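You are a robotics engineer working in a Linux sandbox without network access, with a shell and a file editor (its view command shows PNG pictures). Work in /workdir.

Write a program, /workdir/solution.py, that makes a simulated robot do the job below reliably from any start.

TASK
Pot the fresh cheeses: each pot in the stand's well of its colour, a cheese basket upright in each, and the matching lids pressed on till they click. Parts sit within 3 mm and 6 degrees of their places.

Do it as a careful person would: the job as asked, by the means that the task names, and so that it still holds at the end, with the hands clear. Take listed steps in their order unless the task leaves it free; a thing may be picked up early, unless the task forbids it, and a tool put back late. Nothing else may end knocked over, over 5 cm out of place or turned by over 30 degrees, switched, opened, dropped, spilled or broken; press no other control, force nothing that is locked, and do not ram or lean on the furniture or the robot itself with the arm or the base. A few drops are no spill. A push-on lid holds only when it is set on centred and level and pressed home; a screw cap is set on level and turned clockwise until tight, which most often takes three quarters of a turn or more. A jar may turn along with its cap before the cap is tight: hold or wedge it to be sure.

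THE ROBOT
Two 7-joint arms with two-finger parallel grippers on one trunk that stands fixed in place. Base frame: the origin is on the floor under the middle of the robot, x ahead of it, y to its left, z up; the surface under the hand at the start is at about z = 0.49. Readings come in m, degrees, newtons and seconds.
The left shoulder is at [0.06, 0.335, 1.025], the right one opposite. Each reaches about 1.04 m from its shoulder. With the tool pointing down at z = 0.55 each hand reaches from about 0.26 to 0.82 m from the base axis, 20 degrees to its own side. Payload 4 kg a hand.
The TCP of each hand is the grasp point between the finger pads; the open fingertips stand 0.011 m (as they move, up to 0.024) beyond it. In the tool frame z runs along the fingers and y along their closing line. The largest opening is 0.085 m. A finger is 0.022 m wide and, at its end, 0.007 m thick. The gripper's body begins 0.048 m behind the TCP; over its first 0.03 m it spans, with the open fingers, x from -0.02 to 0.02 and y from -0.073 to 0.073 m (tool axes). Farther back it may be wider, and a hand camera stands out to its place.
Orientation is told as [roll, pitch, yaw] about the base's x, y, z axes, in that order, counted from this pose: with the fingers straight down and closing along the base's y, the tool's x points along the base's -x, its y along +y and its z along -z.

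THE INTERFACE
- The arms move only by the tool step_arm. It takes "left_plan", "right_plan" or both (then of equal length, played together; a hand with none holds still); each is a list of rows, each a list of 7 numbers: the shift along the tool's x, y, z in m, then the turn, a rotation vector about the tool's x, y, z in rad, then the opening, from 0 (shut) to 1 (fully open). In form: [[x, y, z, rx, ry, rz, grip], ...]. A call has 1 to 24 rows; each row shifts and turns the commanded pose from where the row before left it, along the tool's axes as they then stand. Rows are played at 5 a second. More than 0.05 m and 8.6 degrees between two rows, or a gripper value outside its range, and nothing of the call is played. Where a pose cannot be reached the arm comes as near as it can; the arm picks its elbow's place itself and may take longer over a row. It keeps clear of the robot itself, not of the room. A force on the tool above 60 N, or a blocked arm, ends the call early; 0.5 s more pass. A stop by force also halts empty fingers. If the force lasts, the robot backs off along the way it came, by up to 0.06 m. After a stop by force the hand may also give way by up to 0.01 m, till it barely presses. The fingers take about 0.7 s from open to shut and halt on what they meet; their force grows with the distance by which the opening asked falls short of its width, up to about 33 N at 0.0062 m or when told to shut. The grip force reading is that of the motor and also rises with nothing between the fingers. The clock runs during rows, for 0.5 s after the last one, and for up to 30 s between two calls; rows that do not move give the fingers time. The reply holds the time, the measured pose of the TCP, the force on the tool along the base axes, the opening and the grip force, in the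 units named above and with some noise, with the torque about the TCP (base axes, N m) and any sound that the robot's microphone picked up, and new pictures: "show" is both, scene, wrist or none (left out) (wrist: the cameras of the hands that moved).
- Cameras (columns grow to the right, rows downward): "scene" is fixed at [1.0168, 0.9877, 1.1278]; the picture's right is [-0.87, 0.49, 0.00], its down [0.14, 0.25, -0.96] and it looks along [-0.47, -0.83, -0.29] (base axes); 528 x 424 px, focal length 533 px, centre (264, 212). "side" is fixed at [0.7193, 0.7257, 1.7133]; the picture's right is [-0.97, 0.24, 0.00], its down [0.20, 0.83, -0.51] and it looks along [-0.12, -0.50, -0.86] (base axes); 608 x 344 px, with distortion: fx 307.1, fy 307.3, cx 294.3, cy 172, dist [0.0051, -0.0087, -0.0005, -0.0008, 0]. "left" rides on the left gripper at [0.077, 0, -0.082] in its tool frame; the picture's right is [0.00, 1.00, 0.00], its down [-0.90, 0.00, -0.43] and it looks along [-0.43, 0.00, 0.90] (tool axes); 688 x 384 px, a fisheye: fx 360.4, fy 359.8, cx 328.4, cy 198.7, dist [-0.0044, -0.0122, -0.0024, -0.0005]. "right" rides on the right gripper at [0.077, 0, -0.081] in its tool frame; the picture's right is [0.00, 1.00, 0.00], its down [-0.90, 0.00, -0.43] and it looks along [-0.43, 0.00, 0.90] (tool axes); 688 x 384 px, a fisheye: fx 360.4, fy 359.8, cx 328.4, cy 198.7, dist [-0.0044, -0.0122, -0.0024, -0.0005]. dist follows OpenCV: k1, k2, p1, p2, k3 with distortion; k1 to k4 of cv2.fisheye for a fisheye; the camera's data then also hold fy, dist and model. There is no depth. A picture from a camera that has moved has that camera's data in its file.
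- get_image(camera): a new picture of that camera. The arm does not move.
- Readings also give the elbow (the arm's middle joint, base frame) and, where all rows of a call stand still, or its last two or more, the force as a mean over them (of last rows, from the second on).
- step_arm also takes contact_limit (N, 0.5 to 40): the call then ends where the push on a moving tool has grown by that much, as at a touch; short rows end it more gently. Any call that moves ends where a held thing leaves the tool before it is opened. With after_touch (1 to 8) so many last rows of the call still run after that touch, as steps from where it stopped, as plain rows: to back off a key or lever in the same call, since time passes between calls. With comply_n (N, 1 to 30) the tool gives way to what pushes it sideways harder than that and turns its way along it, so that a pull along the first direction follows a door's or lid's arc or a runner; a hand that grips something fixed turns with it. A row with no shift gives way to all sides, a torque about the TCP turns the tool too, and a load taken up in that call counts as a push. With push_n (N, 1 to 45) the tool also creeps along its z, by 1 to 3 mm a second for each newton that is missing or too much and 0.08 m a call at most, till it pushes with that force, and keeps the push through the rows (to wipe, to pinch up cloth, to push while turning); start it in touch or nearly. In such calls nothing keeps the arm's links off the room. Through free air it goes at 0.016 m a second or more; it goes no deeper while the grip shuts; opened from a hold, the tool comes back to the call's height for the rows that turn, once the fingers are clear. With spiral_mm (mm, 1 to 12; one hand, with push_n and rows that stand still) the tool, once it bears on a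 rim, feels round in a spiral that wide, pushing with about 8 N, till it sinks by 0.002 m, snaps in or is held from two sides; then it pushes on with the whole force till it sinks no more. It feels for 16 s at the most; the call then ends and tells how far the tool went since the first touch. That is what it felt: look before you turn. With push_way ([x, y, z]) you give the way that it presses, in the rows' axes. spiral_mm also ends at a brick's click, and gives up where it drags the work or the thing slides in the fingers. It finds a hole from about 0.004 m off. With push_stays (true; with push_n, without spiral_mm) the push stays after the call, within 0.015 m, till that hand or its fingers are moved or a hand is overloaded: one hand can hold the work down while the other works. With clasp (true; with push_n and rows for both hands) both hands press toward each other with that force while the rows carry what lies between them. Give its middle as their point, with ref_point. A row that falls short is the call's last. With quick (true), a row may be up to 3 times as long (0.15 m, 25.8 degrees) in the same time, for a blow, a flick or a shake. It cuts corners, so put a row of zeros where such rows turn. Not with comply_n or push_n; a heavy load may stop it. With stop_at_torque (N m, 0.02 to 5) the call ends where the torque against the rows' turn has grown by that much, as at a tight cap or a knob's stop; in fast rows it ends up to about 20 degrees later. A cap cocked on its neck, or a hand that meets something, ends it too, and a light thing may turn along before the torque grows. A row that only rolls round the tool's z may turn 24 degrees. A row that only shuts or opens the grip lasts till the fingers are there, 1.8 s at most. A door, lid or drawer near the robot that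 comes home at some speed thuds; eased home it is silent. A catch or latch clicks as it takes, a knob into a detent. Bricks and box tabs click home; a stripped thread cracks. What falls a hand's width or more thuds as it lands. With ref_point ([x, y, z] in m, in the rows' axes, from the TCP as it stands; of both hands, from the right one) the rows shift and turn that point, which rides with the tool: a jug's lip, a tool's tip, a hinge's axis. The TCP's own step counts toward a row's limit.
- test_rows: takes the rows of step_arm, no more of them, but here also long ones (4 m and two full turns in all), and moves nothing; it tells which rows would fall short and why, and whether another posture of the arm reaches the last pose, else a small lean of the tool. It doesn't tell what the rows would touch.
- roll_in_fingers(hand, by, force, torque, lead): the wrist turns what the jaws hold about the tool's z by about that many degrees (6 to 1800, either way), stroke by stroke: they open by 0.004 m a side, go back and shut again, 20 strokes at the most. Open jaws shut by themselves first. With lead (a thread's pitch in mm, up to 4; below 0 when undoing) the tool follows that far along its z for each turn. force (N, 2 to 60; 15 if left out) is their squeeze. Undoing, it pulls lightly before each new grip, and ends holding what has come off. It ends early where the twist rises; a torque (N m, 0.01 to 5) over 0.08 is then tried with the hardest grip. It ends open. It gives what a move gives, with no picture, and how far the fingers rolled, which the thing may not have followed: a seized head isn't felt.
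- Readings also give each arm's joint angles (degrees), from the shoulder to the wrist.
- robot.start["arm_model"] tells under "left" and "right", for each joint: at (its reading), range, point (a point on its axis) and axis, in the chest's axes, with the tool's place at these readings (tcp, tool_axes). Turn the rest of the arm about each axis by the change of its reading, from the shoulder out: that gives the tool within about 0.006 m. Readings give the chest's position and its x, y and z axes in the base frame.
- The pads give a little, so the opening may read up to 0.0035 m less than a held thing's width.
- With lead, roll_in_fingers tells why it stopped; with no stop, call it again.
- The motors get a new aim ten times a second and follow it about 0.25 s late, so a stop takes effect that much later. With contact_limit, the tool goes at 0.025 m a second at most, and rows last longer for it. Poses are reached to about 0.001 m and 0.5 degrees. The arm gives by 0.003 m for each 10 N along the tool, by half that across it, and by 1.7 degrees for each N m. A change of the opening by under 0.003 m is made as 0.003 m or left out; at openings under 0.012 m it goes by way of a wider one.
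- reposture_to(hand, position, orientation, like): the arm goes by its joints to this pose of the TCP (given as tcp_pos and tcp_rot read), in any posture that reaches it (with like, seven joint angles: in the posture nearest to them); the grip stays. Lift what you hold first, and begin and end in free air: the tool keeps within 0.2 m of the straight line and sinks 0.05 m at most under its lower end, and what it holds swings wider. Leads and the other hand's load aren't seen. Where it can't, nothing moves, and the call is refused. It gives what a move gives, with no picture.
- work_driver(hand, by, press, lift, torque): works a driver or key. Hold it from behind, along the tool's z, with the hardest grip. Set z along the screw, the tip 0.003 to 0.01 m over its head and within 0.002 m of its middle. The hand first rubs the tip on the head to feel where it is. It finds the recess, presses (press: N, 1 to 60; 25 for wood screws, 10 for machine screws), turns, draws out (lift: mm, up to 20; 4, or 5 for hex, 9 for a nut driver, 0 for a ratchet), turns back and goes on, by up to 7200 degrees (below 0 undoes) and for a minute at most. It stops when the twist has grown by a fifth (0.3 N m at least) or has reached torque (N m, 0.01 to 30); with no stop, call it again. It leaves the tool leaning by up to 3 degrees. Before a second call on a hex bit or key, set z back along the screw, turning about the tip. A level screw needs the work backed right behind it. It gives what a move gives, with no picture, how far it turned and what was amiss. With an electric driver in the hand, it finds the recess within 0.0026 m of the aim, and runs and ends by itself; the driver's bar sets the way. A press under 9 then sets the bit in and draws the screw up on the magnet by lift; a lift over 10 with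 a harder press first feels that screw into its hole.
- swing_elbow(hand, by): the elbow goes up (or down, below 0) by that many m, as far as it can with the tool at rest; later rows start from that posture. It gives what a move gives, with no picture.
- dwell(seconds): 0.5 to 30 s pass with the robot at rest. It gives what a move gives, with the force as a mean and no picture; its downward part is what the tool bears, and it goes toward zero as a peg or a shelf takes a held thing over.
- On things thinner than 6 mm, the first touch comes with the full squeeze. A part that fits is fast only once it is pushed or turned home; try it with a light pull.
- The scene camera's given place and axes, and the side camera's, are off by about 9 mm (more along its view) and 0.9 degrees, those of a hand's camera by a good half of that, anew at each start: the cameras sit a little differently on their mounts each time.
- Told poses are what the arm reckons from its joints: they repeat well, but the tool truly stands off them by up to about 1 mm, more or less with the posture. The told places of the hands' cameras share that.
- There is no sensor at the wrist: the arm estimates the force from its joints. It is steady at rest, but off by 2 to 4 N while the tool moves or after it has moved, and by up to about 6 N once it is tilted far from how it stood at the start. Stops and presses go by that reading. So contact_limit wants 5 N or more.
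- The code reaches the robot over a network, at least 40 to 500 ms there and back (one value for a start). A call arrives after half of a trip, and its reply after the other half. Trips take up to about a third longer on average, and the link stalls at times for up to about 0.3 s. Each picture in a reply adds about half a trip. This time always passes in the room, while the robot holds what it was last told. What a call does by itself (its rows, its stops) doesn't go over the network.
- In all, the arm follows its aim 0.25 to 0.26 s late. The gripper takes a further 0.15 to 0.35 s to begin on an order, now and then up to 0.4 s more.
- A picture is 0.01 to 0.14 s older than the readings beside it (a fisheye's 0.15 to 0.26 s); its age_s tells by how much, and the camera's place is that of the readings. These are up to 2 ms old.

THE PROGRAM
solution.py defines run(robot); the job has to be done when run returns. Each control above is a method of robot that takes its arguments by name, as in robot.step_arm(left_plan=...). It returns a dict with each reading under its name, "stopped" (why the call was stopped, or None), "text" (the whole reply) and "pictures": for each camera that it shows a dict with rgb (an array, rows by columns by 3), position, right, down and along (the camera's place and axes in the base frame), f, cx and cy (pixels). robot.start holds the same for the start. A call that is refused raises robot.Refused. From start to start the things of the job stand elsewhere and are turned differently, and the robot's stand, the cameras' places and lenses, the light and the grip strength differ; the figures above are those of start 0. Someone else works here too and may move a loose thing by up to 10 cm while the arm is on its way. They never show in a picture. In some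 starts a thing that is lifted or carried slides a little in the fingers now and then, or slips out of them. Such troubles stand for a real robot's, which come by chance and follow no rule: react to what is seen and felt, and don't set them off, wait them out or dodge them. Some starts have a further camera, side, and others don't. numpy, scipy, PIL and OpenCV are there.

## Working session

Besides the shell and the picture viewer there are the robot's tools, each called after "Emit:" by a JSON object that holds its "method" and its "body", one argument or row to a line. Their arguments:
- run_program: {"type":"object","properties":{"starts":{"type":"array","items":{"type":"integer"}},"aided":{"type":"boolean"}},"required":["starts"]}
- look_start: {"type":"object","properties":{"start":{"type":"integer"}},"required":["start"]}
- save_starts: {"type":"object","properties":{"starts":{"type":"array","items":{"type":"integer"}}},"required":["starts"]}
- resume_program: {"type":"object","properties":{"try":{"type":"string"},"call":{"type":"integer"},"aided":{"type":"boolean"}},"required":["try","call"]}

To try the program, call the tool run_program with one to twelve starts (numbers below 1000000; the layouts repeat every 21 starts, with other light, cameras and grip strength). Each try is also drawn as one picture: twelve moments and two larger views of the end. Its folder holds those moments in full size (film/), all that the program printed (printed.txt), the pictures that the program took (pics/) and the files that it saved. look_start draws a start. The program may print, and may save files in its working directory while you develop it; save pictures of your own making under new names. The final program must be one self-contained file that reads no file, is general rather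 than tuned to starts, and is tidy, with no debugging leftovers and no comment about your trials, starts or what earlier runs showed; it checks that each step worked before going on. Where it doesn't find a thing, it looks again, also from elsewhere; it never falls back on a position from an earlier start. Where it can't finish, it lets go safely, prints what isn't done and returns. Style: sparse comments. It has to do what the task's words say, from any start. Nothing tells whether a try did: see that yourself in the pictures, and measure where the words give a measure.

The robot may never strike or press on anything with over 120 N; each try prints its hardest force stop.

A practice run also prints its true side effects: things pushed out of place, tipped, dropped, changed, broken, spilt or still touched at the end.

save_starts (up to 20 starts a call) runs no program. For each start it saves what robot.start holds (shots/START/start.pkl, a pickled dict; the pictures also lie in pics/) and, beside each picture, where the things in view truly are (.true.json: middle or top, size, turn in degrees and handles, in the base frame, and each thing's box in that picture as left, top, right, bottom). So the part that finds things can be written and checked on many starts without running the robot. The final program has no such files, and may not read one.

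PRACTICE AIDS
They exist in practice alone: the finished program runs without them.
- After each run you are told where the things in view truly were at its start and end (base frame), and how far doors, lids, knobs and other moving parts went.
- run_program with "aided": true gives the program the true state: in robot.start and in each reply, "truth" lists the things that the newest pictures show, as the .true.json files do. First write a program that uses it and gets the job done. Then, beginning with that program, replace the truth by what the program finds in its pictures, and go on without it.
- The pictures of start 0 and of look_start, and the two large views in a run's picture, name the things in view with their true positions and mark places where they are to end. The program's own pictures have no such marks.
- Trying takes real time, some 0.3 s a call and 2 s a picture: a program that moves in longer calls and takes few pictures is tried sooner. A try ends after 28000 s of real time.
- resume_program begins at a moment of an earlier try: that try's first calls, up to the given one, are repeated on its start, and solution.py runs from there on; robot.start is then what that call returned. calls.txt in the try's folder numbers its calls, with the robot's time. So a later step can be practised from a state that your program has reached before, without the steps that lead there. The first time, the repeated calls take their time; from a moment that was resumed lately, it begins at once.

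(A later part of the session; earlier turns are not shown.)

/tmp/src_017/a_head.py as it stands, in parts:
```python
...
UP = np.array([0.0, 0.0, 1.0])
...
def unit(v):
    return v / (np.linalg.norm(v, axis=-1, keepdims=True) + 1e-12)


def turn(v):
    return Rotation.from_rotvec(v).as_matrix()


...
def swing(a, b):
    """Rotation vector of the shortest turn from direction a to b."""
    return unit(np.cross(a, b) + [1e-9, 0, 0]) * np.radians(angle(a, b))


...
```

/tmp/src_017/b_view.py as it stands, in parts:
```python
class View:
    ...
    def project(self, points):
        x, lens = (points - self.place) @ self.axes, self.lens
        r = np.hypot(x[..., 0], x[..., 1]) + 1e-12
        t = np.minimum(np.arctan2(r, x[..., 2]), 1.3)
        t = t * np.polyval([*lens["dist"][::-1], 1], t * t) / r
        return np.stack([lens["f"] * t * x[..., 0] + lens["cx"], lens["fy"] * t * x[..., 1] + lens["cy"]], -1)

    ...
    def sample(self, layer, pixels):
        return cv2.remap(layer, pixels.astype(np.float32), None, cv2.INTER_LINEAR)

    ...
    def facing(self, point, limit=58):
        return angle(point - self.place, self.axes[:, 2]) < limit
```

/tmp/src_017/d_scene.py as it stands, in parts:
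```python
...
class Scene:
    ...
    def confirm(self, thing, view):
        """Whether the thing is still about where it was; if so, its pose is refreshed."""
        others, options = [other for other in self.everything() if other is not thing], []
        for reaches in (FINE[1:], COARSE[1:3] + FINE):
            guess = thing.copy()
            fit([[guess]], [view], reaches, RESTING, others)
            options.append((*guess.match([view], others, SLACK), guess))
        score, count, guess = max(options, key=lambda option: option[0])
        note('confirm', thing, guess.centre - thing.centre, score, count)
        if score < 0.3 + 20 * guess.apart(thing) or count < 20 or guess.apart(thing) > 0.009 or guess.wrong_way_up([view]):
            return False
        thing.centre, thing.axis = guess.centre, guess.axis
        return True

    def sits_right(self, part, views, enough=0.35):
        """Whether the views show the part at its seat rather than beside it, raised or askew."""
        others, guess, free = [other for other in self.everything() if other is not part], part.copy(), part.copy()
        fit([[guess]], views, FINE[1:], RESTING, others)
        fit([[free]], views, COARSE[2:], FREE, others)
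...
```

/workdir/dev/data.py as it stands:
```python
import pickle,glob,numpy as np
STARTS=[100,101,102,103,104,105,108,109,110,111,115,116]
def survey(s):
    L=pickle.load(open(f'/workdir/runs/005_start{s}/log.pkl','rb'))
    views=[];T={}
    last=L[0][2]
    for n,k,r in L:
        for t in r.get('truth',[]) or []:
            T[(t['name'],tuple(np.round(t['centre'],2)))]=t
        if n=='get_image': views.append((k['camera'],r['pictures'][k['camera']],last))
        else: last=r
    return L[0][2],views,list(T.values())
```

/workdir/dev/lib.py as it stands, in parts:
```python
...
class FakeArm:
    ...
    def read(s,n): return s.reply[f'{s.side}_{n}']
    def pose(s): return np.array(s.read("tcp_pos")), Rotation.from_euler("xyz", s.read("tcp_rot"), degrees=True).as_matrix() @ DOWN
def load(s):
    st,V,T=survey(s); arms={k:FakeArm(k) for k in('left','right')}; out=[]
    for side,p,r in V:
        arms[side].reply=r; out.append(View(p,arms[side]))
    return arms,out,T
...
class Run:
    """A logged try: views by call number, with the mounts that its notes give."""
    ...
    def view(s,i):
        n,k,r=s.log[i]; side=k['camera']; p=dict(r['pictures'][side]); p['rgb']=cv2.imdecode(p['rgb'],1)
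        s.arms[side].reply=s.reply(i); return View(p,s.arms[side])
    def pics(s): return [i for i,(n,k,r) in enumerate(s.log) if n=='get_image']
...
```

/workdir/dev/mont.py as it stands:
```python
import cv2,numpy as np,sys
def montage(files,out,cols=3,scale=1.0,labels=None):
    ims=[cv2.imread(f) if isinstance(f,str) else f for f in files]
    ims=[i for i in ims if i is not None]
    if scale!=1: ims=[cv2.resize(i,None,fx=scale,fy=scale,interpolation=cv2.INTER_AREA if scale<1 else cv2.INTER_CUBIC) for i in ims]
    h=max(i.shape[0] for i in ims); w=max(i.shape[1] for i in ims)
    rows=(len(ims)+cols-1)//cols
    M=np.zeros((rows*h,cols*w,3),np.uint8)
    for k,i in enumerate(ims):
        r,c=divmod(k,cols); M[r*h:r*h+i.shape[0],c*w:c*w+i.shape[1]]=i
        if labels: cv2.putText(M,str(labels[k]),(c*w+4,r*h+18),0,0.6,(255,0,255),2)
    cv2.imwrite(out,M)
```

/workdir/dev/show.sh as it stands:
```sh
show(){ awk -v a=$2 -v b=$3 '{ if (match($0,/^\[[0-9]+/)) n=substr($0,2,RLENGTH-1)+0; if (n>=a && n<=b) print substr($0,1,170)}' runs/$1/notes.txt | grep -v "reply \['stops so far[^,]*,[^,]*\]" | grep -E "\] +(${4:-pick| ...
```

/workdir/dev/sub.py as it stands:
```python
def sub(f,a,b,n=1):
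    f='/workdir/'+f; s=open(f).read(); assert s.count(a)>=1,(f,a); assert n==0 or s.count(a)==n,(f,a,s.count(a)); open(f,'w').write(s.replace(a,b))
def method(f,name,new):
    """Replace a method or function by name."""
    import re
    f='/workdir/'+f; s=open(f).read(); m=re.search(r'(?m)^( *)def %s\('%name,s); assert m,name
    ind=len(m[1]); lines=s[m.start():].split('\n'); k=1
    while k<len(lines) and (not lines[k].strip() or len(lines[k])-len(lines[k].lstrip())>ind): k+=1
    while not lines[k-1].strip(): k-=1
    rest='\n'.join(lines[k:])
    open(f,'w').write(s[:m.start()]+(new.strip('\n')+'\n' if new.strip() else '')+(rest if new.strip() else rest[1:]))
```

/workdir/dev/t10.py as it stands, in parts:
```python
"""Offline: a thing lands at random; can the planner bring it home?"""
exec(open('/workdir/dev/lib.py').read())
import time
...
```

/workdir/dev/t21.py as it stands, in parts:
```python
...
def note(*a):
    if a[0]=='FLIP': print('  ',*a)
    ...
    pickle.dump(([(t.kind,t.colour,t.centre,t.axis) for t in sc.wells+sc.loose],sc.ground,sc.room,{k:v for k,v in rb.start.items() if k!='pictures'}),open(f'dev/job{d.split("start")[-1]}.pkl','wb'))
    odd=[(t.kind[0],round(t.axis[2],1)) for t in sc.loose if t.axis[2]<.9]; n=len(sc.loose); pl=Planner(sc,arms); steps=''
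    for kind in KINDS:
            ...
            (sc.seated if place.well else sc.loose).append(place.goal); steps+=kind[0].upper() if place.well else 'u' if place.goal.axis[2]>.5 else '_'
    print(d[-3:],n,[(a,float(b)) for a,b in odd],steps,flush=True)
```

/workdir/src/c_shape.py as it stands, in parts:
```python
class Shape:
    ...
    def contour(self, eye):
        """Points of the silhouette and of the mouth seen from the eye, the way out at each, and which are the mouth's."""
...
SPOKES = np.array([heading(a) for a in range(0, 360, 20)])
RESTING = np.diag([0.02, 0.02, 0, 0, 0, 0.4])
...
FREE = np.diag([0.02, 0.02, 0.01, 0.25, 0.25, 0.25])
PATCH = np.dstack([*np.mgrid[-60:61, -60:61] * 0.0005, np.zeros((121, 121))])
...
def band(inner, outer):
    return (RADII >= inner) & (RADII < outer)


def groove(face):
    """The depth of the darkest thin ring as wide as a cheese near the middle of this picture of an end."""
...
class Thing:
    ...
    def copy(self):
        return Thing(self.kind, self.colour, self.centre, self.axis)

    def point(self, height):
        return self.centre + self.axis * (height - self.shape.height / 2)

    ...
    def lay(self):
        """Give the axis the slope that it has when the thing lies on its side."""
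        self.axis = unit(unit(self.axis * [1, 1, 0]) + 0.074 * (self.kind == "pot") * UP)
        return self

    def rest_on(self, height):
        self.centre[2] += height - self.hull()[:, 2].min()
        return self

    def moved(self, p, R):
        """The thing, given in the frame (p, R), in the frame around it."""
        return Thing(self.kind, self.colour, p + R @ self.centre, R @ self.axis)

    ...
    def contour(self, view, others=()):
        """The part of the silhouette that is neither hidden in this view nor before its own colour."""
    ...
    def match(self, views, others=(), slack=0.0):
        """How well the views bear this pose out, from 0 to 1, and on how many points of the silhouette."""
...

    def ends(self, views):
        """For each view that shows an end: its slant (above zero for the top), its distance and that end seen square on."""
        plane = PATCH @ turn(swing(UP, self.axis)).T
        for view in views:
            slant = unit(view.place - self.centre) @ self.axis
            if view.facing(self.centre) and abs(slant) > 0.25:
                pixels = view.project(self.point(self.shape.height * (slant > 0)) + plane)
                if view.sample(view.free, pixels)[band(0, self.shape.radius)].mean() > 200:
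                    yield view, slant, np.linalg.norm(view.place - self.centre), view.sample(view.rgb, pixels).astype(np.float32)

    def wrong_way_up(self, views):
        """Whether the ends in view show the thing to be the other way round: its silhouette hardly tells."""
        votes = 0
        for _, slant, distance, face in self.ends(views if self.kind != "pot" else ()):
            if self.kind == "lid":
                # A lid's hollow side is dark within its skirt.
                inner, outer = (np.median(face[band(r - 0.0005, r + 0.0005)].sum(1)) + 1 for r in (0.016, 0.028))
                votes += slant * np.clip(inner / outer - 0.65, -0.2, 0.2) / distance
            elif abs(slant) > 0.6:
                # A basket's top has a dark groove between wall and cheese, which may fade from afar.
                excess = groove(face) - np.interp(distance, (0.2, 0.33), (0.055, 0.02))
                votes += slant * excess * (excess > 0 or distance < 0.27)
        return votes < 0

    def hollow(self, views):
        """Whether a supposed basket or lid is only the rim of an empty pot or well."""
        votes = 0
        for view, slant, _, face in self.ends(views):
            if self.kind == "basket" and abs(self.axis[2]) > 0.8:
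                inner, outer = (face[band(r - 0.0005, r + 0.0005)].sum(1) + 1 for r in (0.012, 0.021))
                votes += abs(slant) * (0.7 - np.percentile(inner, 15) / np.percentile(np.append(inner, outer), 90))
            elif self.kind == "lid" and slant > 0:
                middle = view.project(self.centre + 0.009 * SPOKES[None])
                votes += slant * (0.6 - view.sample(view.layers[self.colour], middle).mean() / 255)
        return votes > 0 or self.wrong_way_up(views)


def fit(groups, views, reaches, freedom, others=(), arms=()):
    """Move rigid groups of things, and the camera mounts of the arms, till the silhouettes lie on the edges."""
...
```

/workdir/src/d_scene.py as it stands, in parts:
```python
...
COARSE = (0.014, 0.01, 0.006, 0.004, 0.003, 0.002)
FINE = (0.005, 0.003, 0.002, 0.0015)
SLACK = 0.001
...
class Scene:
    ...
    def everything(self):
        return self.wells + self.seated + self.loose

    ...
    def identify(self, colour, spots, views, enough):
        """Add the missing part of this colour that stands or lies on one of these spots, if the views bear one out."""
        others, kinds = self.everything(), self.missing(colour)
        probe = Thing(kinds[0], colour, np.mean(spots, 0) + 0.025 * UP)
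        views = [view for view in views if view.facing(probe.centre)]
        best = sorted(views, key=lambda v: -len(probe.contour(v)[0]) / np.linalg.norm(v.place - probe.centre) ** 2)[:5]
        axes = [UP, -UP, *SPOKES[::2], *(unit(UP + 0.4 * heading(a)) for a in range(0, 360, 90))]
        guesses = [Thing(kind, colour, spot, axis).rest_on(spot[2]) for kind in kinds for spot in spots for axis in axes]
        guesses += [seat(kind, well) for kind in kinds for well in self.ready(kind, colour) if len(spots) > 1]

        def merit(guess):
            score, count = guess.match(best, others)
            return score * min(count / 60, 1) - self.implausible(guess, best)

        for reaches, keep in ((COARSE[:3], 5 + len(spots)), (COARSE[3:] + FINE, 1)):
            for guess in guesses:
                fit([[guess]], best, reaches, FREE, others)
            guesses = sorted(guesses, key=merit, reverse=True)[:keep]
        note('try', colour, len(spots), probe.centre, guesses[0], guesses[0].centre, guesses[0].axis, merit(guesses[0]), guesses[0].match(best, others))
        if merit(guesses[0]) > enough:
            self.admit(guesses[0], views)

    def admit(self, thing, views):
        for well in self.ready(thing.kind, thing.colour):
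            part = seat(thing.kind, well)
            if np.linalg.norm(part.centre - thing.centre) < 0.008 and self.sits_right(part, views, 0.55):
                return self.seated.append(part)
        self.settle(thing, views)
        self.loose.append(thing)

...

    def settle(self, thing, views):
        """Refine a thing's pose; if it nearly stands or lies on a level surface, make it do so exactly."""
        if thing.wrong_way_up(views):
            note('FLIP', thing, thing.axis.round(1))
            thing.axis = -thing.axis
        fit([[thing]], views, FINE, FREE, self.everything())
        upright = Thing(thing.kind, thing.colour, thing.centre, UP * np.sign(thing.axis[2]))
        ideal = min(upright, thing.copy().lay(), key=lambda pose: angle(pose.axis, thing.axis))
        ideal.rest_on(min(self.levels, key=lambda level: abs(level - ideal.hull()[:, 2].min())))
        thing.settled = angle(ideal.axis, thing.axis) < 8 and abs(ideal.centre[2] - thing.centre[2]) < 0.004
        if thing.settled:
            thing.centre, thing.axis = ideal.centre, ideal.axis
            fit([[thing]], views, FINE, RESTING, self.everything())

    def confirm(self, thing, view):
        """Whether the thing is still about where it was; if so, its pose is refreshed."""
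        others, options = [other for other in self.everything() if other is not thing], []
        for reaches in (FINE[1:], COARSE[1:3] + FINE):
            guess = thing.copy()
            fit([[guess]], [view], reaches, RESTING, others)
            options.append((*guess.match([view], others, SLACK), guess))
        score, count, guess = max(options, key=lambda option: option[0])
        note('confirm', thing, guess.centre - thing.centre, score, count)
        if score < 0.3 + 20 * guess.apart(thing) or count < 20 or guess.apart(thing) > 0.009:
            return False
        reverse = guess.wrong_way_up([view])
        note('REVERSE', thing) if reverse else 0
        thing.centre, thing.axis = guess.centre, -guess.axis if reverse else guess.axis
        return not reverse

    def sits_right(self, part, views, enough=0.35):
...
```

View /workdir/v/a.png

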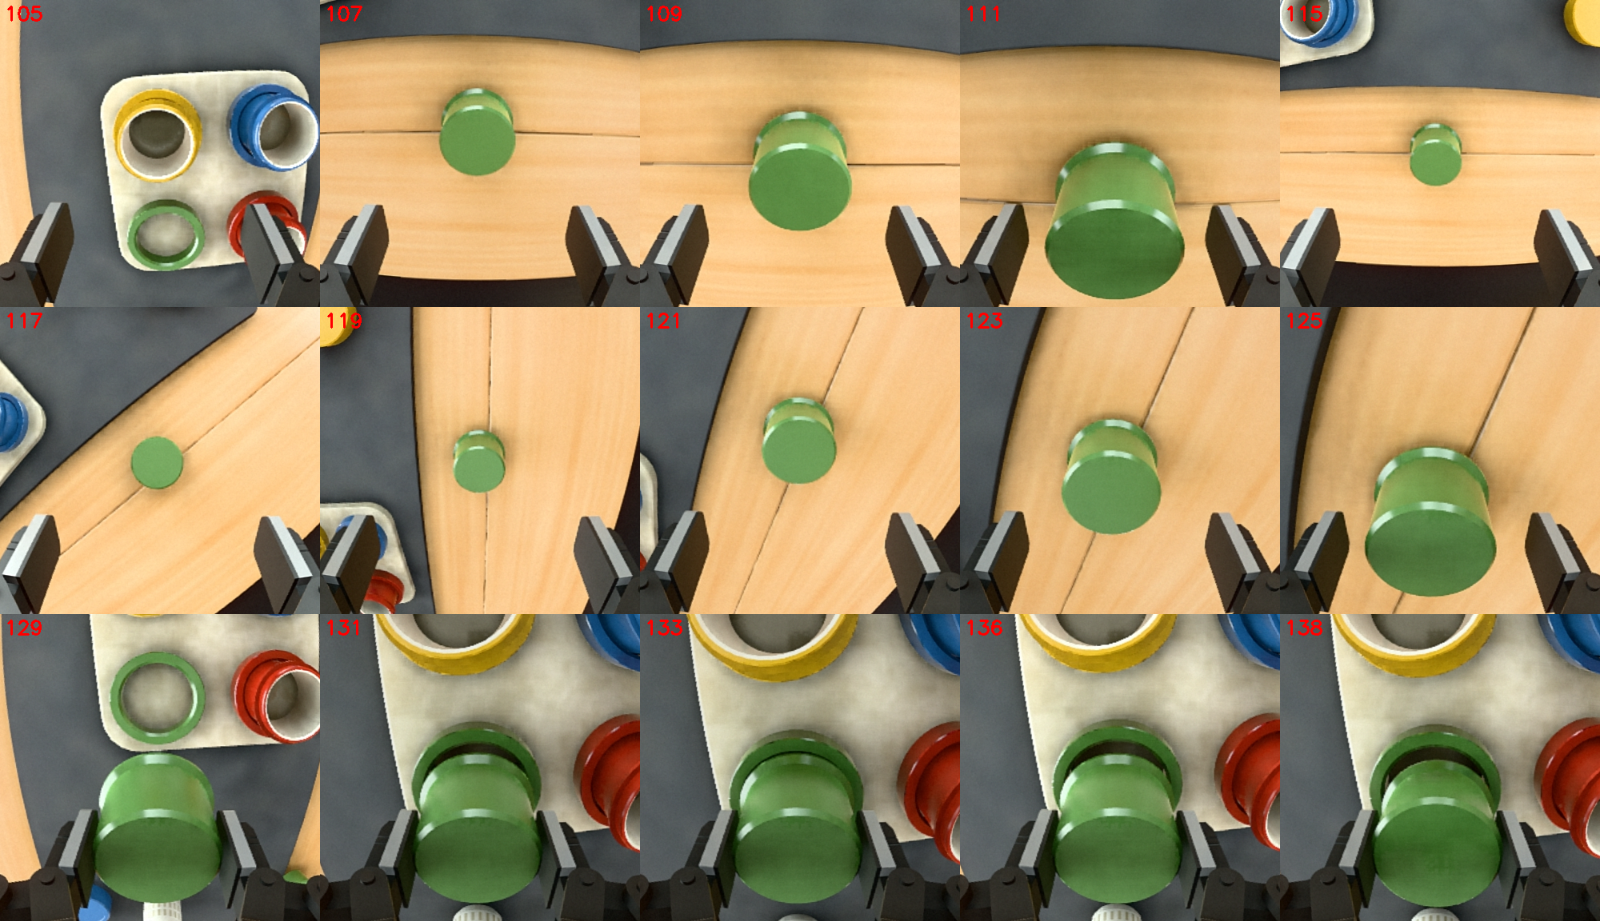

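```bash
cd /workdir && python3 - <<'E'
exec(open('/workdir/dev/lib.py').read())
r=Run('018_start452'); V=[r.view(i) for i in r.pics() if 2<i<=34]
c=[0.797,0.181,0.797]; t=Thing('pot','green',c,[1,0,0]); V=[v for v in V if v.facing(t.centre)]
best=sorted(V,key=lambda v:-len(t.contour(v)[0])/np.linalg.norm(v.place-t.centre)**2)[:5]
for ax in ([1,0,0.07],[-1,0,0.07]):
    g=Thing('pot','green',c,unit(np.array(ax))); fit([[g]],best,COARSE+FINE,FREE); print(g.centre,g.axis,g.match(best),[round(float(g.match([v])[0]),2) for v in best])
    for i in (55,57):
        h=g.copy(); fit([[h]],[r.view(i)],FINE,RESTING); print('  ',i,h.match([r.view(i)],(),SLACK))
ims=[]
for v in best+[r.view(55),r.view(57)]:
    u=np.int32(v.project(t.centre)); ims.append(cv2.resize(cv2.copyMakeBorder(v.rgb[...,::-1],90,90,90,90,0)[u[1]+10:u[1]+170,u[0]+10:u[0]+170],None,fx=1.4,fy=1.4))
r=Run('018_start455')
for i in [i for i in r.pics() if 158<=i<=237][:21]:
    im=r.view(i).rgb[...,::-1][:,140:524].copy(); cv2.putText(im,str(i),(5,35),0,1.2,(0,0,255),2); ims.append(cv2.resize(im,(224,224),interpolation=cv2.INTER_AREA))
montage(ims,'v/a.png',7)
E
. dev/show.sh; show 018_start455 150 262 "pick|put|TROUBLE|try white|around|confirm|load|lowered|FLIP|REV" 44 | cut -c1-150
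```

```text
[0.799 0.182 0.794] [ 0.985 -0.058  0.162] (np.float64(0.5482953174578667), 452) [0.71, 0.51, 0.61, 0.49, 0.37]
   55 (np.float64(0.6242581317549973), 90)
   57 (np.float64(0.489844463772198), 88)
[0.796 0.18  0.797] [-0.997  0.078  0.015] (np.float64(0.42160719341930025), 547) [0.39, 0.41, 0.43, 0.32, 0.51]
   55 (np.float64(0.5696985127423866), 111)
   57 (np.float64(0.4734508701528469), 109)
[150 234] load basket [0.0009 0.0003 0.0001] [-0.0011  0.002  -0.0004] 0.8235 0.0431 [-0.0057  0.      0.0308] [ 0.3371  0.     -0.9415]
[151 237] lowered [ 0.0008  0.     -0.    ] 0.0019 [0.1, -0.1, -0.7] False 
[152 237] load basket [-0.0001  0.0003  0.0007] [0.0191 0.0011 0.007 ] 0.7699 0.0431 [-0.0057  0.      0.0308] [ 0.3371  0.     -0.9415]
[155 240] pick basket 4.7423
[158 248] confirm basket [ 0.0003 -0.0002  0.    ] 0.7510 86
[160 250] confirm basket [-0.0001  0.0003  0.    ] 0.7354 80
[162 253] around basket [ 0.016  -0.0004  0.0233] [-0.8659  0.0003 -0.5002] [0.     0.0007 0.0008] [-0.0365  0.0005  0.0693] 0.7026
[164 256] put basket [0.44   0.08   0.7985] [ 0. -0.  1.] 3.9770 None
[166 261] load basket [ 0.0017 -0.0007  0.0001] [-0.0142 -0.      0.031 ] 0.5551 0.0435 [ 0.016  -0.      0.0233] [-0.8659  0.     -0.5002]
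[168 263] load basket [-0.0005 -0.0001  0.0006] [ 0.0062  0.0001 -0.014 ] 0.4611 0.0435 [ 0.0177 -0.0007  0.0234] [-0.8824 -0.     -0.4705]
[169 265] lowered [ 0.0004 -0.0004 -0.    ] -0.0013 [-2.1, 3.8, 5.1] False 
[172 268] confirm basket [-0.0009 -0.0011  0.    ] 0.6098 57
[172 268] pick basket 0.0000
[174 273] confirm basket [0.0019 0.0029 0.    ] 0.6882 82
[174 273] REVERSE basket
[174 273] TROUBLE the basket is not where it was
[182 283] pick basket 10.7156
[185 294] confirm basket [-0.0013  0.001   0.    ] 0.8649 82
[187 295] confirm basket [ 0.0005 -0.      0.    ] 0.7446 82
[189 298] around basket [-0.0061 -0.0004  0.0163] [-0.7071  0.      0.7071] [-0.0018  0.0002  0.0015] [ 0.0001 -0.0006  0.0001] 0.6143
[191 301] put basket [ 0.62   -0.02    0.8056] [0. 1. 0.] 10.2097 None
[194 309] load basket [0.0002 0.0002 0.0011] [-0.0028 -0.0006 -0.0028] 0.5228 0.0435 [-0.0061 -0.      0.0163] [-0.7071  0.      0.7071]
[196 311] load basket [-0.0033  0.0006  0.0142] [0.2017 0.0015 0.1558] 0.7841 0.0435 [-0.0061 -0.      0.0163] [-0.7071  0.      0.7071]
[196 311] TROUBLE the basket could not be set down
[205 327] try white 1 [ 0.6243 -0.0204  0.8035] basket [ 0.6217 -0.0194  0.8052] [-0.0017  1.     -0.0075] 0.9044 (np.float64(0.9043866331942559), 256
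[205 327] pick basket 4.2156
[208 338] confirm basket [ 0.0005 -0.0007  0.    ] 0.8785 86
[210 340] confirm basket [-0.0001 -0.0002  0.    ] 0.8755 86
[211 341] TROUBLE the hand met something on its way to the basket
[219 354] pick basket 6.1944
[221 357] confirm basket [ 0.0001 -0.0002  0.    ] 0.8794 86
[223 359] confirm basket [-0.0002  0.0003  0.    ] 0.8714 86
[224 361] TROUBLE the hand met something on its way to the basket
[232 373] pick basket 8.1947
[234 377] confirm basket [ 0.0001 -0.      0.    ] 0.8863 86
[236 379] confirm basket [ 0.     -0.0001  0.    ] 0.8552 86
[237 381] TROUBLE the hand met something on its way to the basket
[245 393] pick basket 9.0327
[249 406] confirm basket [-0.0004  0.0009  0.    ] 0.8550 86
[251 407] confirm basket [-0.0001 -0.0003  0.    ] 0.8129 134
[253 410] around basket [-0.0079  0.      0.0078] [ 1.     -0.0024 -0.    ] [-0.0007  0.0003  0.0008] [-0.0003 -0.     -0.0257] 0.8223
[255 413] put basket [ 0.56   -0.08    0.8056] [0.1736 0.9848 0.    ] 9.0325 None
[257 415] load basket [0.0003 0.0004 0.0005] [0.0003 0.     0.0273] 0.7691 0.0431 [-0.0079  0.      0.0078] [ 1. -0. -0.]
[259 417] load basket [-0.0004  0.0004  0.0012] [0.0003 0.     0.0239] 0.7488 0.0431 [-0.0079  0.      0.0078] [ 1. -0. -0.]
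```

View /workdir/v/a.png

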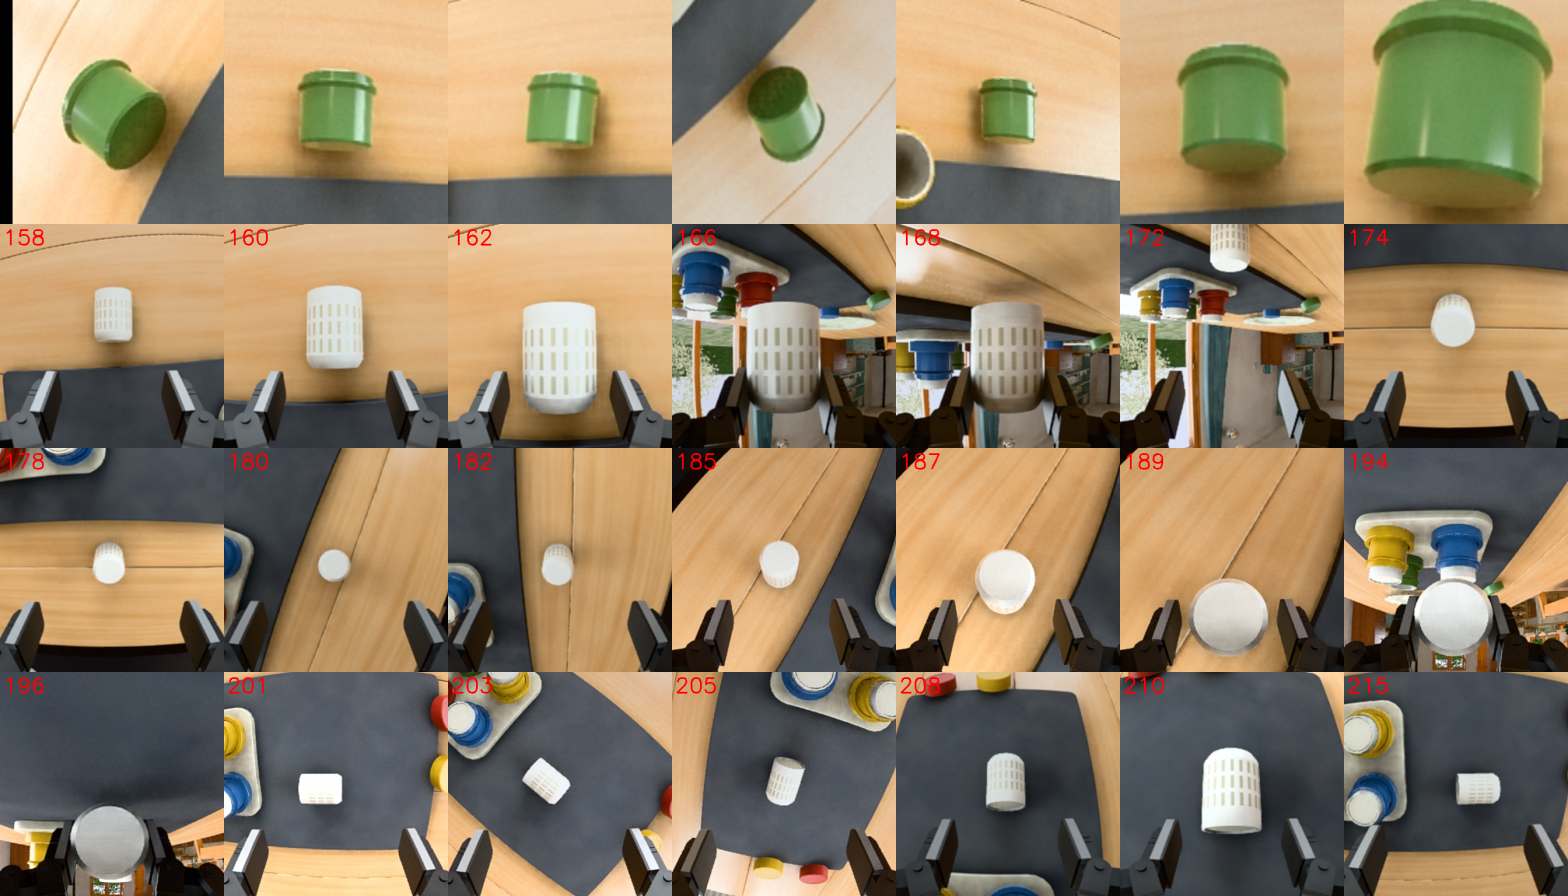

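```bash
cd /workdir && python3 - <<'E'
exec(open('/workdir/dev/lib.py').read())
r=Run('018_start455')
for i in (209,211,212,222,224,235,237,252):
    n,k,q=r.log[i]; s='left' if 'left_plan' in k else 'right'
    print(i,s,len(k[s+'_plan']),np.round(np.sum(k[s+'_plan'],0)[:3],3),q[s+'_tcp_pos'],q[s+'_tcp_rot'],q[s+'_ft_force'],q[s+'_wrist_torque'],q[s+'_joint angles'],q[s+'_elbow'],str(q['stopped'])[:110])
E
grep -c "hand met something" runs/0{08,09,11,16,17,18}*/notes.txt | grep -v ":0"; ls runs/018_start455/film | head -20; sed -n 209,213p runs/018_start455/calls.txt | cut -c1-200
```

```text
209 left 4 [-0.025 -0.001  0.08 ] [0.6227, 0.0255, 0.8432] [0.2, 44.6, 90.1] [-0.5, -0.5, -0.7] [-0.09, -0.06, -0.02] [-3.0, 56.0, -22.1, 78.5, -36.9, 46.5, 107.0] [0.407, 0.3539, 1.2619] None
211 left 6 [0.001 0.001 0.045] [0.6232, 0.014, 0.8374] [-0.6, 44.1, 90.0] [0.6, -1.0, -0.3] [0.03, -0.11, -0.04] [-1.6, 56.2, -22.2, 78.7, -37.0, 44.3, 106.4] [0.408, 0.3459, 1.2611] stopped in row 3 (left hand): the force on the tool changed by as much as was asked; the commanded pose now li
212 left 1 [0. 0. 0.] [0.6239, 0.0148, 0.8378] [-0.6, 44.1, 90.1] [0.4, -0.5, -0.8] [-0.02, -0.2, 0.05] [-1.8, 56.2, -22.2, 78.7, -37.1, 44.3, 106.4] [0.4081, 0.3471, 1.261] None
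222 left 4 [-0.025  0.     0.08 ] [0.6224, 0.0247, 0.8431] [0.8, 45.0, 90.6] [0.1, -2.4, -0.5] [0.28, -0.02, 0.06] [-3.9, 56.6, -23.9, 78.1, -35.4, 46.2, 105.7] [0.4089, 0.36, 1.259] None
224 left 6 [ 0.    -0.     0.045] [0.6233, 0.0121, 0.8373] [-0.3, 44.1, 89.9] [-0.6, -2.0, -0.8] [0.17, -0.21, 0.19] [-2.2, 56.8, -23.7, 78.1, -35.1, 44.3, 105.0] [0.4099, 0.349, 1.2582] stopped in row 3 (left hand): the force on the tool changed by as much as was asked; the commanded pose now li
235 left 4 [-0.026 -0.     0.081] [0.6232, 0.0245, 0.8422] [0.2, 45.4, 90.2] [0.3, -1.5, -0.8] [0.18, -0.07, 0.08] [-5.2, 57.2, -26.2, 78.4, -33.6, 45.0, 105.2] [0.41, 0.368, 1.2548] None
237 left 6 [0.001 0.    0.044] [0.6232, 0.0136, 0.8369] [-0.2, 44.0, 89.9] [0.1, -1.5, -1.5] [0.28, -0.27, -0.06] [-3.1, 57.2, -25.4, 78.0, -32.9, 43.9, 103.7] [0.4112, 0.355, 1.255] stopped in row 3 (left hand): the force on the tool changed by as much as was asked; the commanded pose now li
252 right 6 [ 0.    -0.001  0.045] [0.6221, -0.0117, 0.8131] [0.2, 0.0, -90.2] [0.6, 0.9, 0.4] [-0.26, -0.04, -0.1] [23.1, 59.2, -16.2, 55.2, 15.2, 67.2, 52.2] [0.394, -0.1941, 1.2419] None
runs/016_start299/notes.txt:2
runs/018_start455/notes.txt:3
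00_0s.png
01_25s.png
02_49s.png
03_100s.png
04_128s.png
05_164s.png
06_207s.png
07_263s.png
08_327s.png
09_432s.png
10_534s.png
11_635s.png
209 339.5 s step_arm
210 339.6 s get_image
211 341.3 s step_arm
212 342.5 s step_arm
213 343.9 s step_arm
```

```bash
cd /workdir && python3 - <<'E'
exec(open('dev/sub.py').read())
sub('src/c_shape.py','''    def rest_on(self, height):''','''    def reverse(self):
        """Turn the thing end for end."""
        self.axis = -self.axis
        return self.lay() if abs(self.axis[2]) < 0.1 else self

    def rest_on(self, height):''')
E
cat > dev/t22.py <<'E'
"""Close views of pots: colour of the end in view; lying things: silhouette score less that of the reversed pose."""
exec(open('/workdir/dev/lib.py').read())
out=[]
for d in [d for a in sys.argv[2:] for d in sorted(glob.glob(f'/workdir/runs/{a}*'))]:
    r=Run(d.split('/')[-1]); conf=[]
    for l in r.notes.split('\n'):
        m=re.match(r'\[(\d+) \d+\] (.*)',l)
        if not m: continue
        i,t=int(m[1]),m[2]
        if re.match('pick|put|TROUBLE',t): conf=[]
        if t.startswith('confirm'): conf.append(i)
        k=re.match(r'around (basket|\w+ pot) \[(.*?)\] \[(.*?)\]',t)
        if not k: continue
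        th=Thing(k[1].split()[-1],k[1].split()[0] if 'pot' in k[1] else 'white',np.array(k[2].split(),float),np.array(k[3].split(),float)).moved(*r.view(i).tool)
        if th.kind=='basket' and abs(th.axis[2])>.5: continue
        for j in conf[-2:]:
            v=r.view(j); sc=[]
            for g in (th.copy(),th.copy().reverse()):
                fit([[g]],[v],COARSE[2:3]+FINE,RESTING); sc.append(g.match([v],(),SLACK)[0])
            slant=unit(v.place-th.centre)@th.axis; px=v.project(th.point(th.shape.height*(slant>0))+PATCH@turn(swing(UP,th.axis)).T)
            col=v.sample(v.layers[th.colour],px)[band(0,.02)].mean()/255
            out.append((d[14:17]+d[-3:],j,th.kind,th.colour,th.axis[2],sc[0],sc[1],slant,col))
pickle.dump(out,open(sys.argv[1],'wb'))
E
(python3 dev/t22.py /tmp/o1.pkl 008 009 011 & python3 dev/t22.py /tmp/o2.pkl 016 017 018; wait); python3 - <<'E'
import pickle,numpy as np
O=pickle.load(open('/tmp/o1.pkl','rb'))+pickle.load(open('/tmp/o2.pkl','rb'))
f=lambda o:f'{o[0]}:{o[1]} {o[3]} z{o[4]:.1f} {o[5]:.2f}/{o[6]:.2f} s{o[7]:.2f} c{o[8]:.2f}'
for kind in ('basket','pot'):
    L=sorted([o for o in O if o[2]==kind and abs(o[4])<.5],key=lambda o:o[5]-o[6]); print(kind,'lying',len(L),'median diff %.2f'%np.median([o[5]-o[6] for o in L])); print('  '+'\n  '.join(map(f,L[:9])))
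P=[o for o in O if o[2]=='pot' and abs(o[7])>.45]
print('mouth seen',len([o for o in P if o[7]>0])); print('  '+'\n  '.join(map(f,sorted([o for o in P if o[7]>0 and o[0]!='018452'],key=lambda o:-o[8])[:5])))
print('452',sorted(round(o[8],2) for o in P if o[0]=='018452' and o[3]=='green' and o[7]>0))
print('foot seen',len([o for o in P if o[7]<0])); print('  '+'\n  '.join(map(f,sorted([o for o in P if o[7]<0],key=lambda o:o[8])[:5])))
E
```

```text
basket lying 138 median diff 0.13
  017426:264 white z-0.0 0.73/0.93 s0.33 c0.83
  011275:229 white z0.0 0.64/0.80 s-0.70 c0.72
  017426:262 white z-0.0 0.81/0.95 s0.36 c0.94
  018455:160 white z-0.0 0.74/0.88 s0.14 c0.93
  011275:227 white z0.0 0.63/0.73 s-0.55 c0.61
  018460:171 white z0.0 0.58/0.62 s-0.25 c0.02
  009264:274 white z-0.0 0.59/0.59 s0.97 c0.92
  018455:158 white z-0.0 0.75/0.75 s0.20 c0.52
  016314:200 white z-0.0 0.65/0.64 s0.89 c0.37
pot lying 102 median diff 0.35
  018452:57 green z-0.1 0.46/0.46 s0.39 c0.04
  018452:55 green z-0.1 0.56/0.55 s0.38 c0.29
  017426:70 green z0.1 0.56/0.52 s0.18 c0.00
  011264:111 green z0.1 0.58/0.51 s0.19 c0.00
  008216:80 green z0.1 0.63/0.55 s0.18 c0.00
  011279:70 green z0.1 0.61/0.54 s0.20 c0.00
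  018447:71 green z0.1 0.65/0.57 s0.19 c0.00
  018453:71 green z0.1 0.63/0.54 s0.18 c0.03
  016305:55 green z0.1 0.62/0.53 s0.19 c0.00
mouth seen 570
  009269:88 yellow z1.0 0.95/0.56 s0.94 c0.33
  008238:91 yellow z1.0 0.95/0.49 s0.89 c0.28
  008238:89 yellow z1.0 0.95/0.54 s0.93 c0.28
  017427:90 yellow z1.0 0.95/0.57 s0.90 c0.26
  017427:88 yellow z1.0 0.95/0.63 s0.94 c0.24
452 [np.float64(0.0), np.float64(0.0), np.float64(1.0), np.float64(1.0), np.float64(1.0), np.float64(1.0), np.float64(1.0), np.float64(1.0), np.float64(1.0), np.float64(1.0), np.float64(1.0), np.float64(1.0), np.float64(1.0), np.float64(1.0), np.float64(1.0), np.float64(1.0), np.float64(1.0), np.float64(1.0), np.float64(1.0), np.float64(1.0)]
foot seen 6
  011283:96 red z0.1 0.84/0.45 s-0.50 c0.99
  018451:70 red z0.1 0.90/0.51 s-0.49 c1.00
  011283:98 red z0.1 0.85/0.43 s-0.65 c1.00
  018451:72 red z0.1 0.91/0.43 s-0.65 c1.00
  018452:411 green z-1.0 0.88/0.46 s-0.94 c1.00
```

```bash
cd /workdir && python3 - <<'E'
exec(open('dev/sub.py').read())
method('src/c_shape.py','ends','''
    def ends(self, views):
        """For each view that shows an end: the view, its slant (above zero for the top) and that end's pixels, square on."""
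        plane = PATCH @ turn(swing(UP, self.axis)).T
        for view in views:
            slant = unit(view.place - self.centre) @ self.axis
            if view.facing(self.centre) and abs(slant) > 0.25:
                pixels = view.project(self.point(self.shape.height * (slant > 0)) + plane)
                if view.sample(view.free, pixels)[band(0, self.shape.radius)].mean() > 200:
                    yield view, slant, pixels
''')
method('src/c_shape.py','wrong_way_up','''
    def way_up(self, views):
        """What the ends in view tell: above zero if the thing is this way round, below zero if the other way."""
        votes = 0
        for view, slant, pixels in self.ends(views):
            face, distance = view.sample(view.rgb, pixels).astype(np.float32), np.linalg.norm(view.place - self.centre)
            if self.kind == "lid":
                # A lid's hollow side is dark within its skirt.
                inner, outer = (np.median(face[band(r - 0.0005, r + 0.0005)].sum(1)) + 1 for r in (0.016, 0.028))
                votes += slant * np.clip(inner / outer - 0.65, -0.2, 0.2) / distance
            elif self.kind == "basket" and abs(slant) > 0.6:
                # A basket's top has a dark groove between wall and cheese, which may fade from afar.
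                excess = groove(face) - np.interp(distance, (0.2, 0.33), (0.055, 0.02))
                votes += slant * excess * (excess > 0 or distance < 0.27)
            elif self.kind == "pot" and abs(slant) > 0.75:
                # A pot is coloured outside only.
                votes += slant * (0.65 - view.sample(view.layers[self.colour], pixels)[band(0, 0.02)].mean() / 255)
        return votes
''')
method('src/c_shape.py','hollow','''
    def hollow(self, views):
        """Whether a supposed basket or lid is only the rim of an empty pot or well."""
        votes = 0
        for view, slant, pixels in self.ends(views):
            if self.kind == "basket" and abs(self.axis[2]) > 0.8:
                inner, outer = (view.sample(view.rgb, pixels)[band(r - 0.0005, r + 0.0005)].sum(1) + 1 for r in (0.012, 0.021))
                votes += abs(slant) * (0.7 - np.percentile(inner, 15) / np.percentile(np.append(inner, outer), 90))
            elif self.kind == "lid" and slant > 0:
                middle = view.project(self.centre + 0.009 * SPOKES[None])
                votes += slant * (0.6 - view.sample(view.layers[self.colour], middle).mean() / 255)
        return votes > 0 or self.way_up(views) < 0
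''')
sub('src/d_scene.py','''    def settle(self, thing, views):''','''    def backwards(self, thing, views, others):
        """Whether the thing is the other way round: by its ends where they show, else by its silhouette."""
        votes = thing.way_up(views)
        if votes or thing.kind == "lid" or abs(thing.axis[2]) > 0.5:
            return votes < 0
        rival = thing.copy().reverse()
        fit([[rival]], views, COARSE[2:3] + FINE, RESTING, others)
        return rival.match(views, others, SLACK)[0] > thing.match(views, others, SLACK)[0] + 0.07

    def settle(self, thing, views):''')
sub('src/d_scene.py','''        if thing.wrong_way_up(views):
            note('FLIP', thing, thing.axis.round(1))
            thing.axis = -thing.axis
        fit([[thing]], views, FINE, FREE, self.everything())
''','''        others = [other for other in self.everything() if other is not thing]
        fit([[thing]], views, FINE, FREE, others)
        if self.backwards(thing, views, others):
            note('FLIP', thing, thing.axis.round(1))
            fit([[thing.reverse()]], views, COARSE[2:3] + FINE, FREE, others)
''')
sub('src/d_scene.py','''            fit([[thing]], views, FINE, RESTING, self.everything())

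    def confirm''','''            fit([[thing]], views, FINE, RESTING, others)

    def confirm''')
sub('src/d_scene.py','''        reverse = guess.wrong_way_up([view])
        note('REVERSE', thing) if reverse else 0
        thing.centre, thing.axis = guess.centre, -guess.axis if reverse else guess.axis
        return not reverse
''','''        thing.centre, thing.axis = guess.centre, guess.axis
        if self.backwards(thing, [view], others):
            note('REVERSE', thing)
            thing.reverse()
            return False
        return True
''')
sub('src/d_scene.py','''        for reaches, keep in ((COARSE[:3], 5 + len(spots)), (COARSE[3:] + FINE, 1)):
            for guess in guesses:
                fit([[guess]], best, reaches, FREE, others)
            guesses = sorted(guesses, key=merit, reverse=True)[:keep]
        note('try', colour, len(spots), probe.centre, guesses[0], guesses[0].centre, guesses[0].axis, merit(guesses[0]), guesses[0].match(best, others))
        if merit(guesses[0]) > enough:
            self.admit(guesses[0], views)
''','''        def ranked(candidates, reaches):
            for guess in candidates:
                fit([[guess]], best, reaches, FREE, others)
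            return sorted(candidates, key=merit, reverse=True)

        winner = ranked(ranked(guesses, COARSE[:3])[:5 + len(spots)], COARSE[3:] + FINE)[0]
        winner = ranked([winner, winner.copy().reverse()], COARSE[2:3] + FINE)[0]
        note('try', colour, len(spots), probe.centre, winner, winner.centre, winner.axis, merit(winner), winner.match(best, others))
        if merit(winner) > enough:
            self.admit(winner, views)
''')
s=open('dev/t21.py').read()
s=s.replace("odd=[(t.kind[0],round(t.axis[2],1)) for t in sc.loose if t.axis[2]<.9]","odd=[t.kind[0]+str(t.axis.round(1)) for t in sc.loose if t.axis[2]<.9]").replace("[(a,float(b)) for a,b in odd]","odd")
open('dev/t21.py','w').write(s)
E
(python3 dev/t21.py 018_start44 018_start45[1-4] 017_start42[06] > /tmp/a.txt 2>&1 &  python3 dev/t21.py 018_start45[5-9] 018_start460 009_start25[29] > /tmp/b.txt 2>&1; wait); cat /tmp/a.txt /tmp/b.txt | cut -c1-170 | head -50
```

```text
441 12 ['p[ 1.  -0.1  0.1]'] PPP_PBBBBLLLL
447 12 ['p[1.  0.1 0.1]'] uP_PuPPBBBBLLLL
451 12 ['p[-1.  -0.1  0.1]', 'b[1. 0. 0.]'] uP_PPPB_uBBBLLLL
   FLIP green pot [-1.   0.1  0. ]
452 12 ['p[ 1.  -0.   0.1]'] P_uPPPBBBBLLLL
453 12 ['p[1.  0.  0.1]'] PP_uPPBBBBLLLL
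454 12 [] PPPPBBBBLLLL
420 12 ['p[ 1.  -0.1  0.1]'] PPP_PBBBBLLLL
   FLIP basket [ 0.1 -0.1 -1. ]
426 12 ['p[1.  0.1 0.1]'] uP_PuPPBBBBLLLL
455 12 ['b[-1.   0.1  0. ]'] PPPPBBuBBLLLL
456 12 [] uPPPPBBBBLLLL
457 12 [] PPPPBBBBLLLL
458 12 ['b[ 1. -0.  0.]'] PPPPBBB_uBLLLL
459 12 ['p[-1.   0.   0.1]', 'b[ 0. -1.  0.]'] PPuPuPBBBuBLLLL
460 12 ['b[ 1. -0.  0.]'] PPPPBBB_uBLLLL
252 12 ['p[ 1.  -0.1  0.1]'] PPP_PBBBBLLLL
259 12 ['b[1.  0.1 0. ]'] PPPP_BBBuBLLLL
```

```bash
cd /workdir; ls; ls src dev; wc -l src/*.py; cat dev/build.py
```

```text
dev
pics
runs
shots
solution.py
src
start0
v
dev:
arm0.py
base.py
bench.py
bench2.py
bench3.py
bench_007_start10.pkl
bench_008_start211.pkl
build.py
cal.py
close.py
data.py
drops.py
elbow.py
inhand.py
job252.pkl
job257.pkl
job259.pkl
job260.pkl
job261.pkl
job263.pkl
job420.pkl
job421.pkl
job422.pkl
job423.pkl
job424.pkl
job425.pkl
job426.pkl
job427.pkl
job428.pkl
job429.pkl
job441.pkl
job447.pkl
job451.pkl
job452.pkl
job453.pkl
job454.pkl
job455.pkl
job456.pkl
job457.pkl
job458.pkl
job459.pkl
job460.pkl
k1.py
lib.py
mont.py
pix.pkl
pix.py
prof.py
q1.py
q2.py
q3.py
q4.py
q5.py
q6.py
q7.py
q8.py
q9.py
rec.py
rel.py
ring.py
rings.pkl
sc100.pkl
sc101.pkl
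sc102.pkl
sc103.pkl
sc104.pkl
sc105.pkl
sc108.pkl
sc109.pkl
sc110.pkl
sc111.pkl
sc115.pkl
sc116.pkl
series.py
show.sh
slips.py
sub.py
sum.py
t1.py
t10.py
t11.py
t12.py
t13.pkl
t13.py
t14.py
t15.py
t16.py
t17.py
t18.py
t19.py
t2.py
t20.py
t21.py
t22.py
t3.py
t4.py
t5.py
t6.py
t7.py
t8.py
t9.py
tail.py
tr.py
v.py
x_drop.py
x_flip.py

src:
a_head.py
b_view.py
c_shape.py
d_scene.py
e_arm.py
f_plan.py
g_job.py
   68 src/a_head.py
   76 src/b_view.py
  264 src/c_shape.py
  338 src/d_scene.py
  189 src/e_arm.py
  157 src/f_plan.py
  368 src/g_job.py
 1460 total
import glob,sys,re
src=''.join(open(f).read() for f in sorted(glob.glob('/workdir/src/*.py')))
if 'final' in sys.argv: src=re.sub(r'(?m)^ *note\(.*\n','',src)
else: src+=open('/workdir/dev/tail.py').read()+''.join(open(f'/workdir/dev/x_{a}.py').read() for a in sys.argv[1:])
compile(src,'solution.py','exec'); open('/workdir/solution.py','w').write(src); print(len(src.splitlines()),'lines')
```

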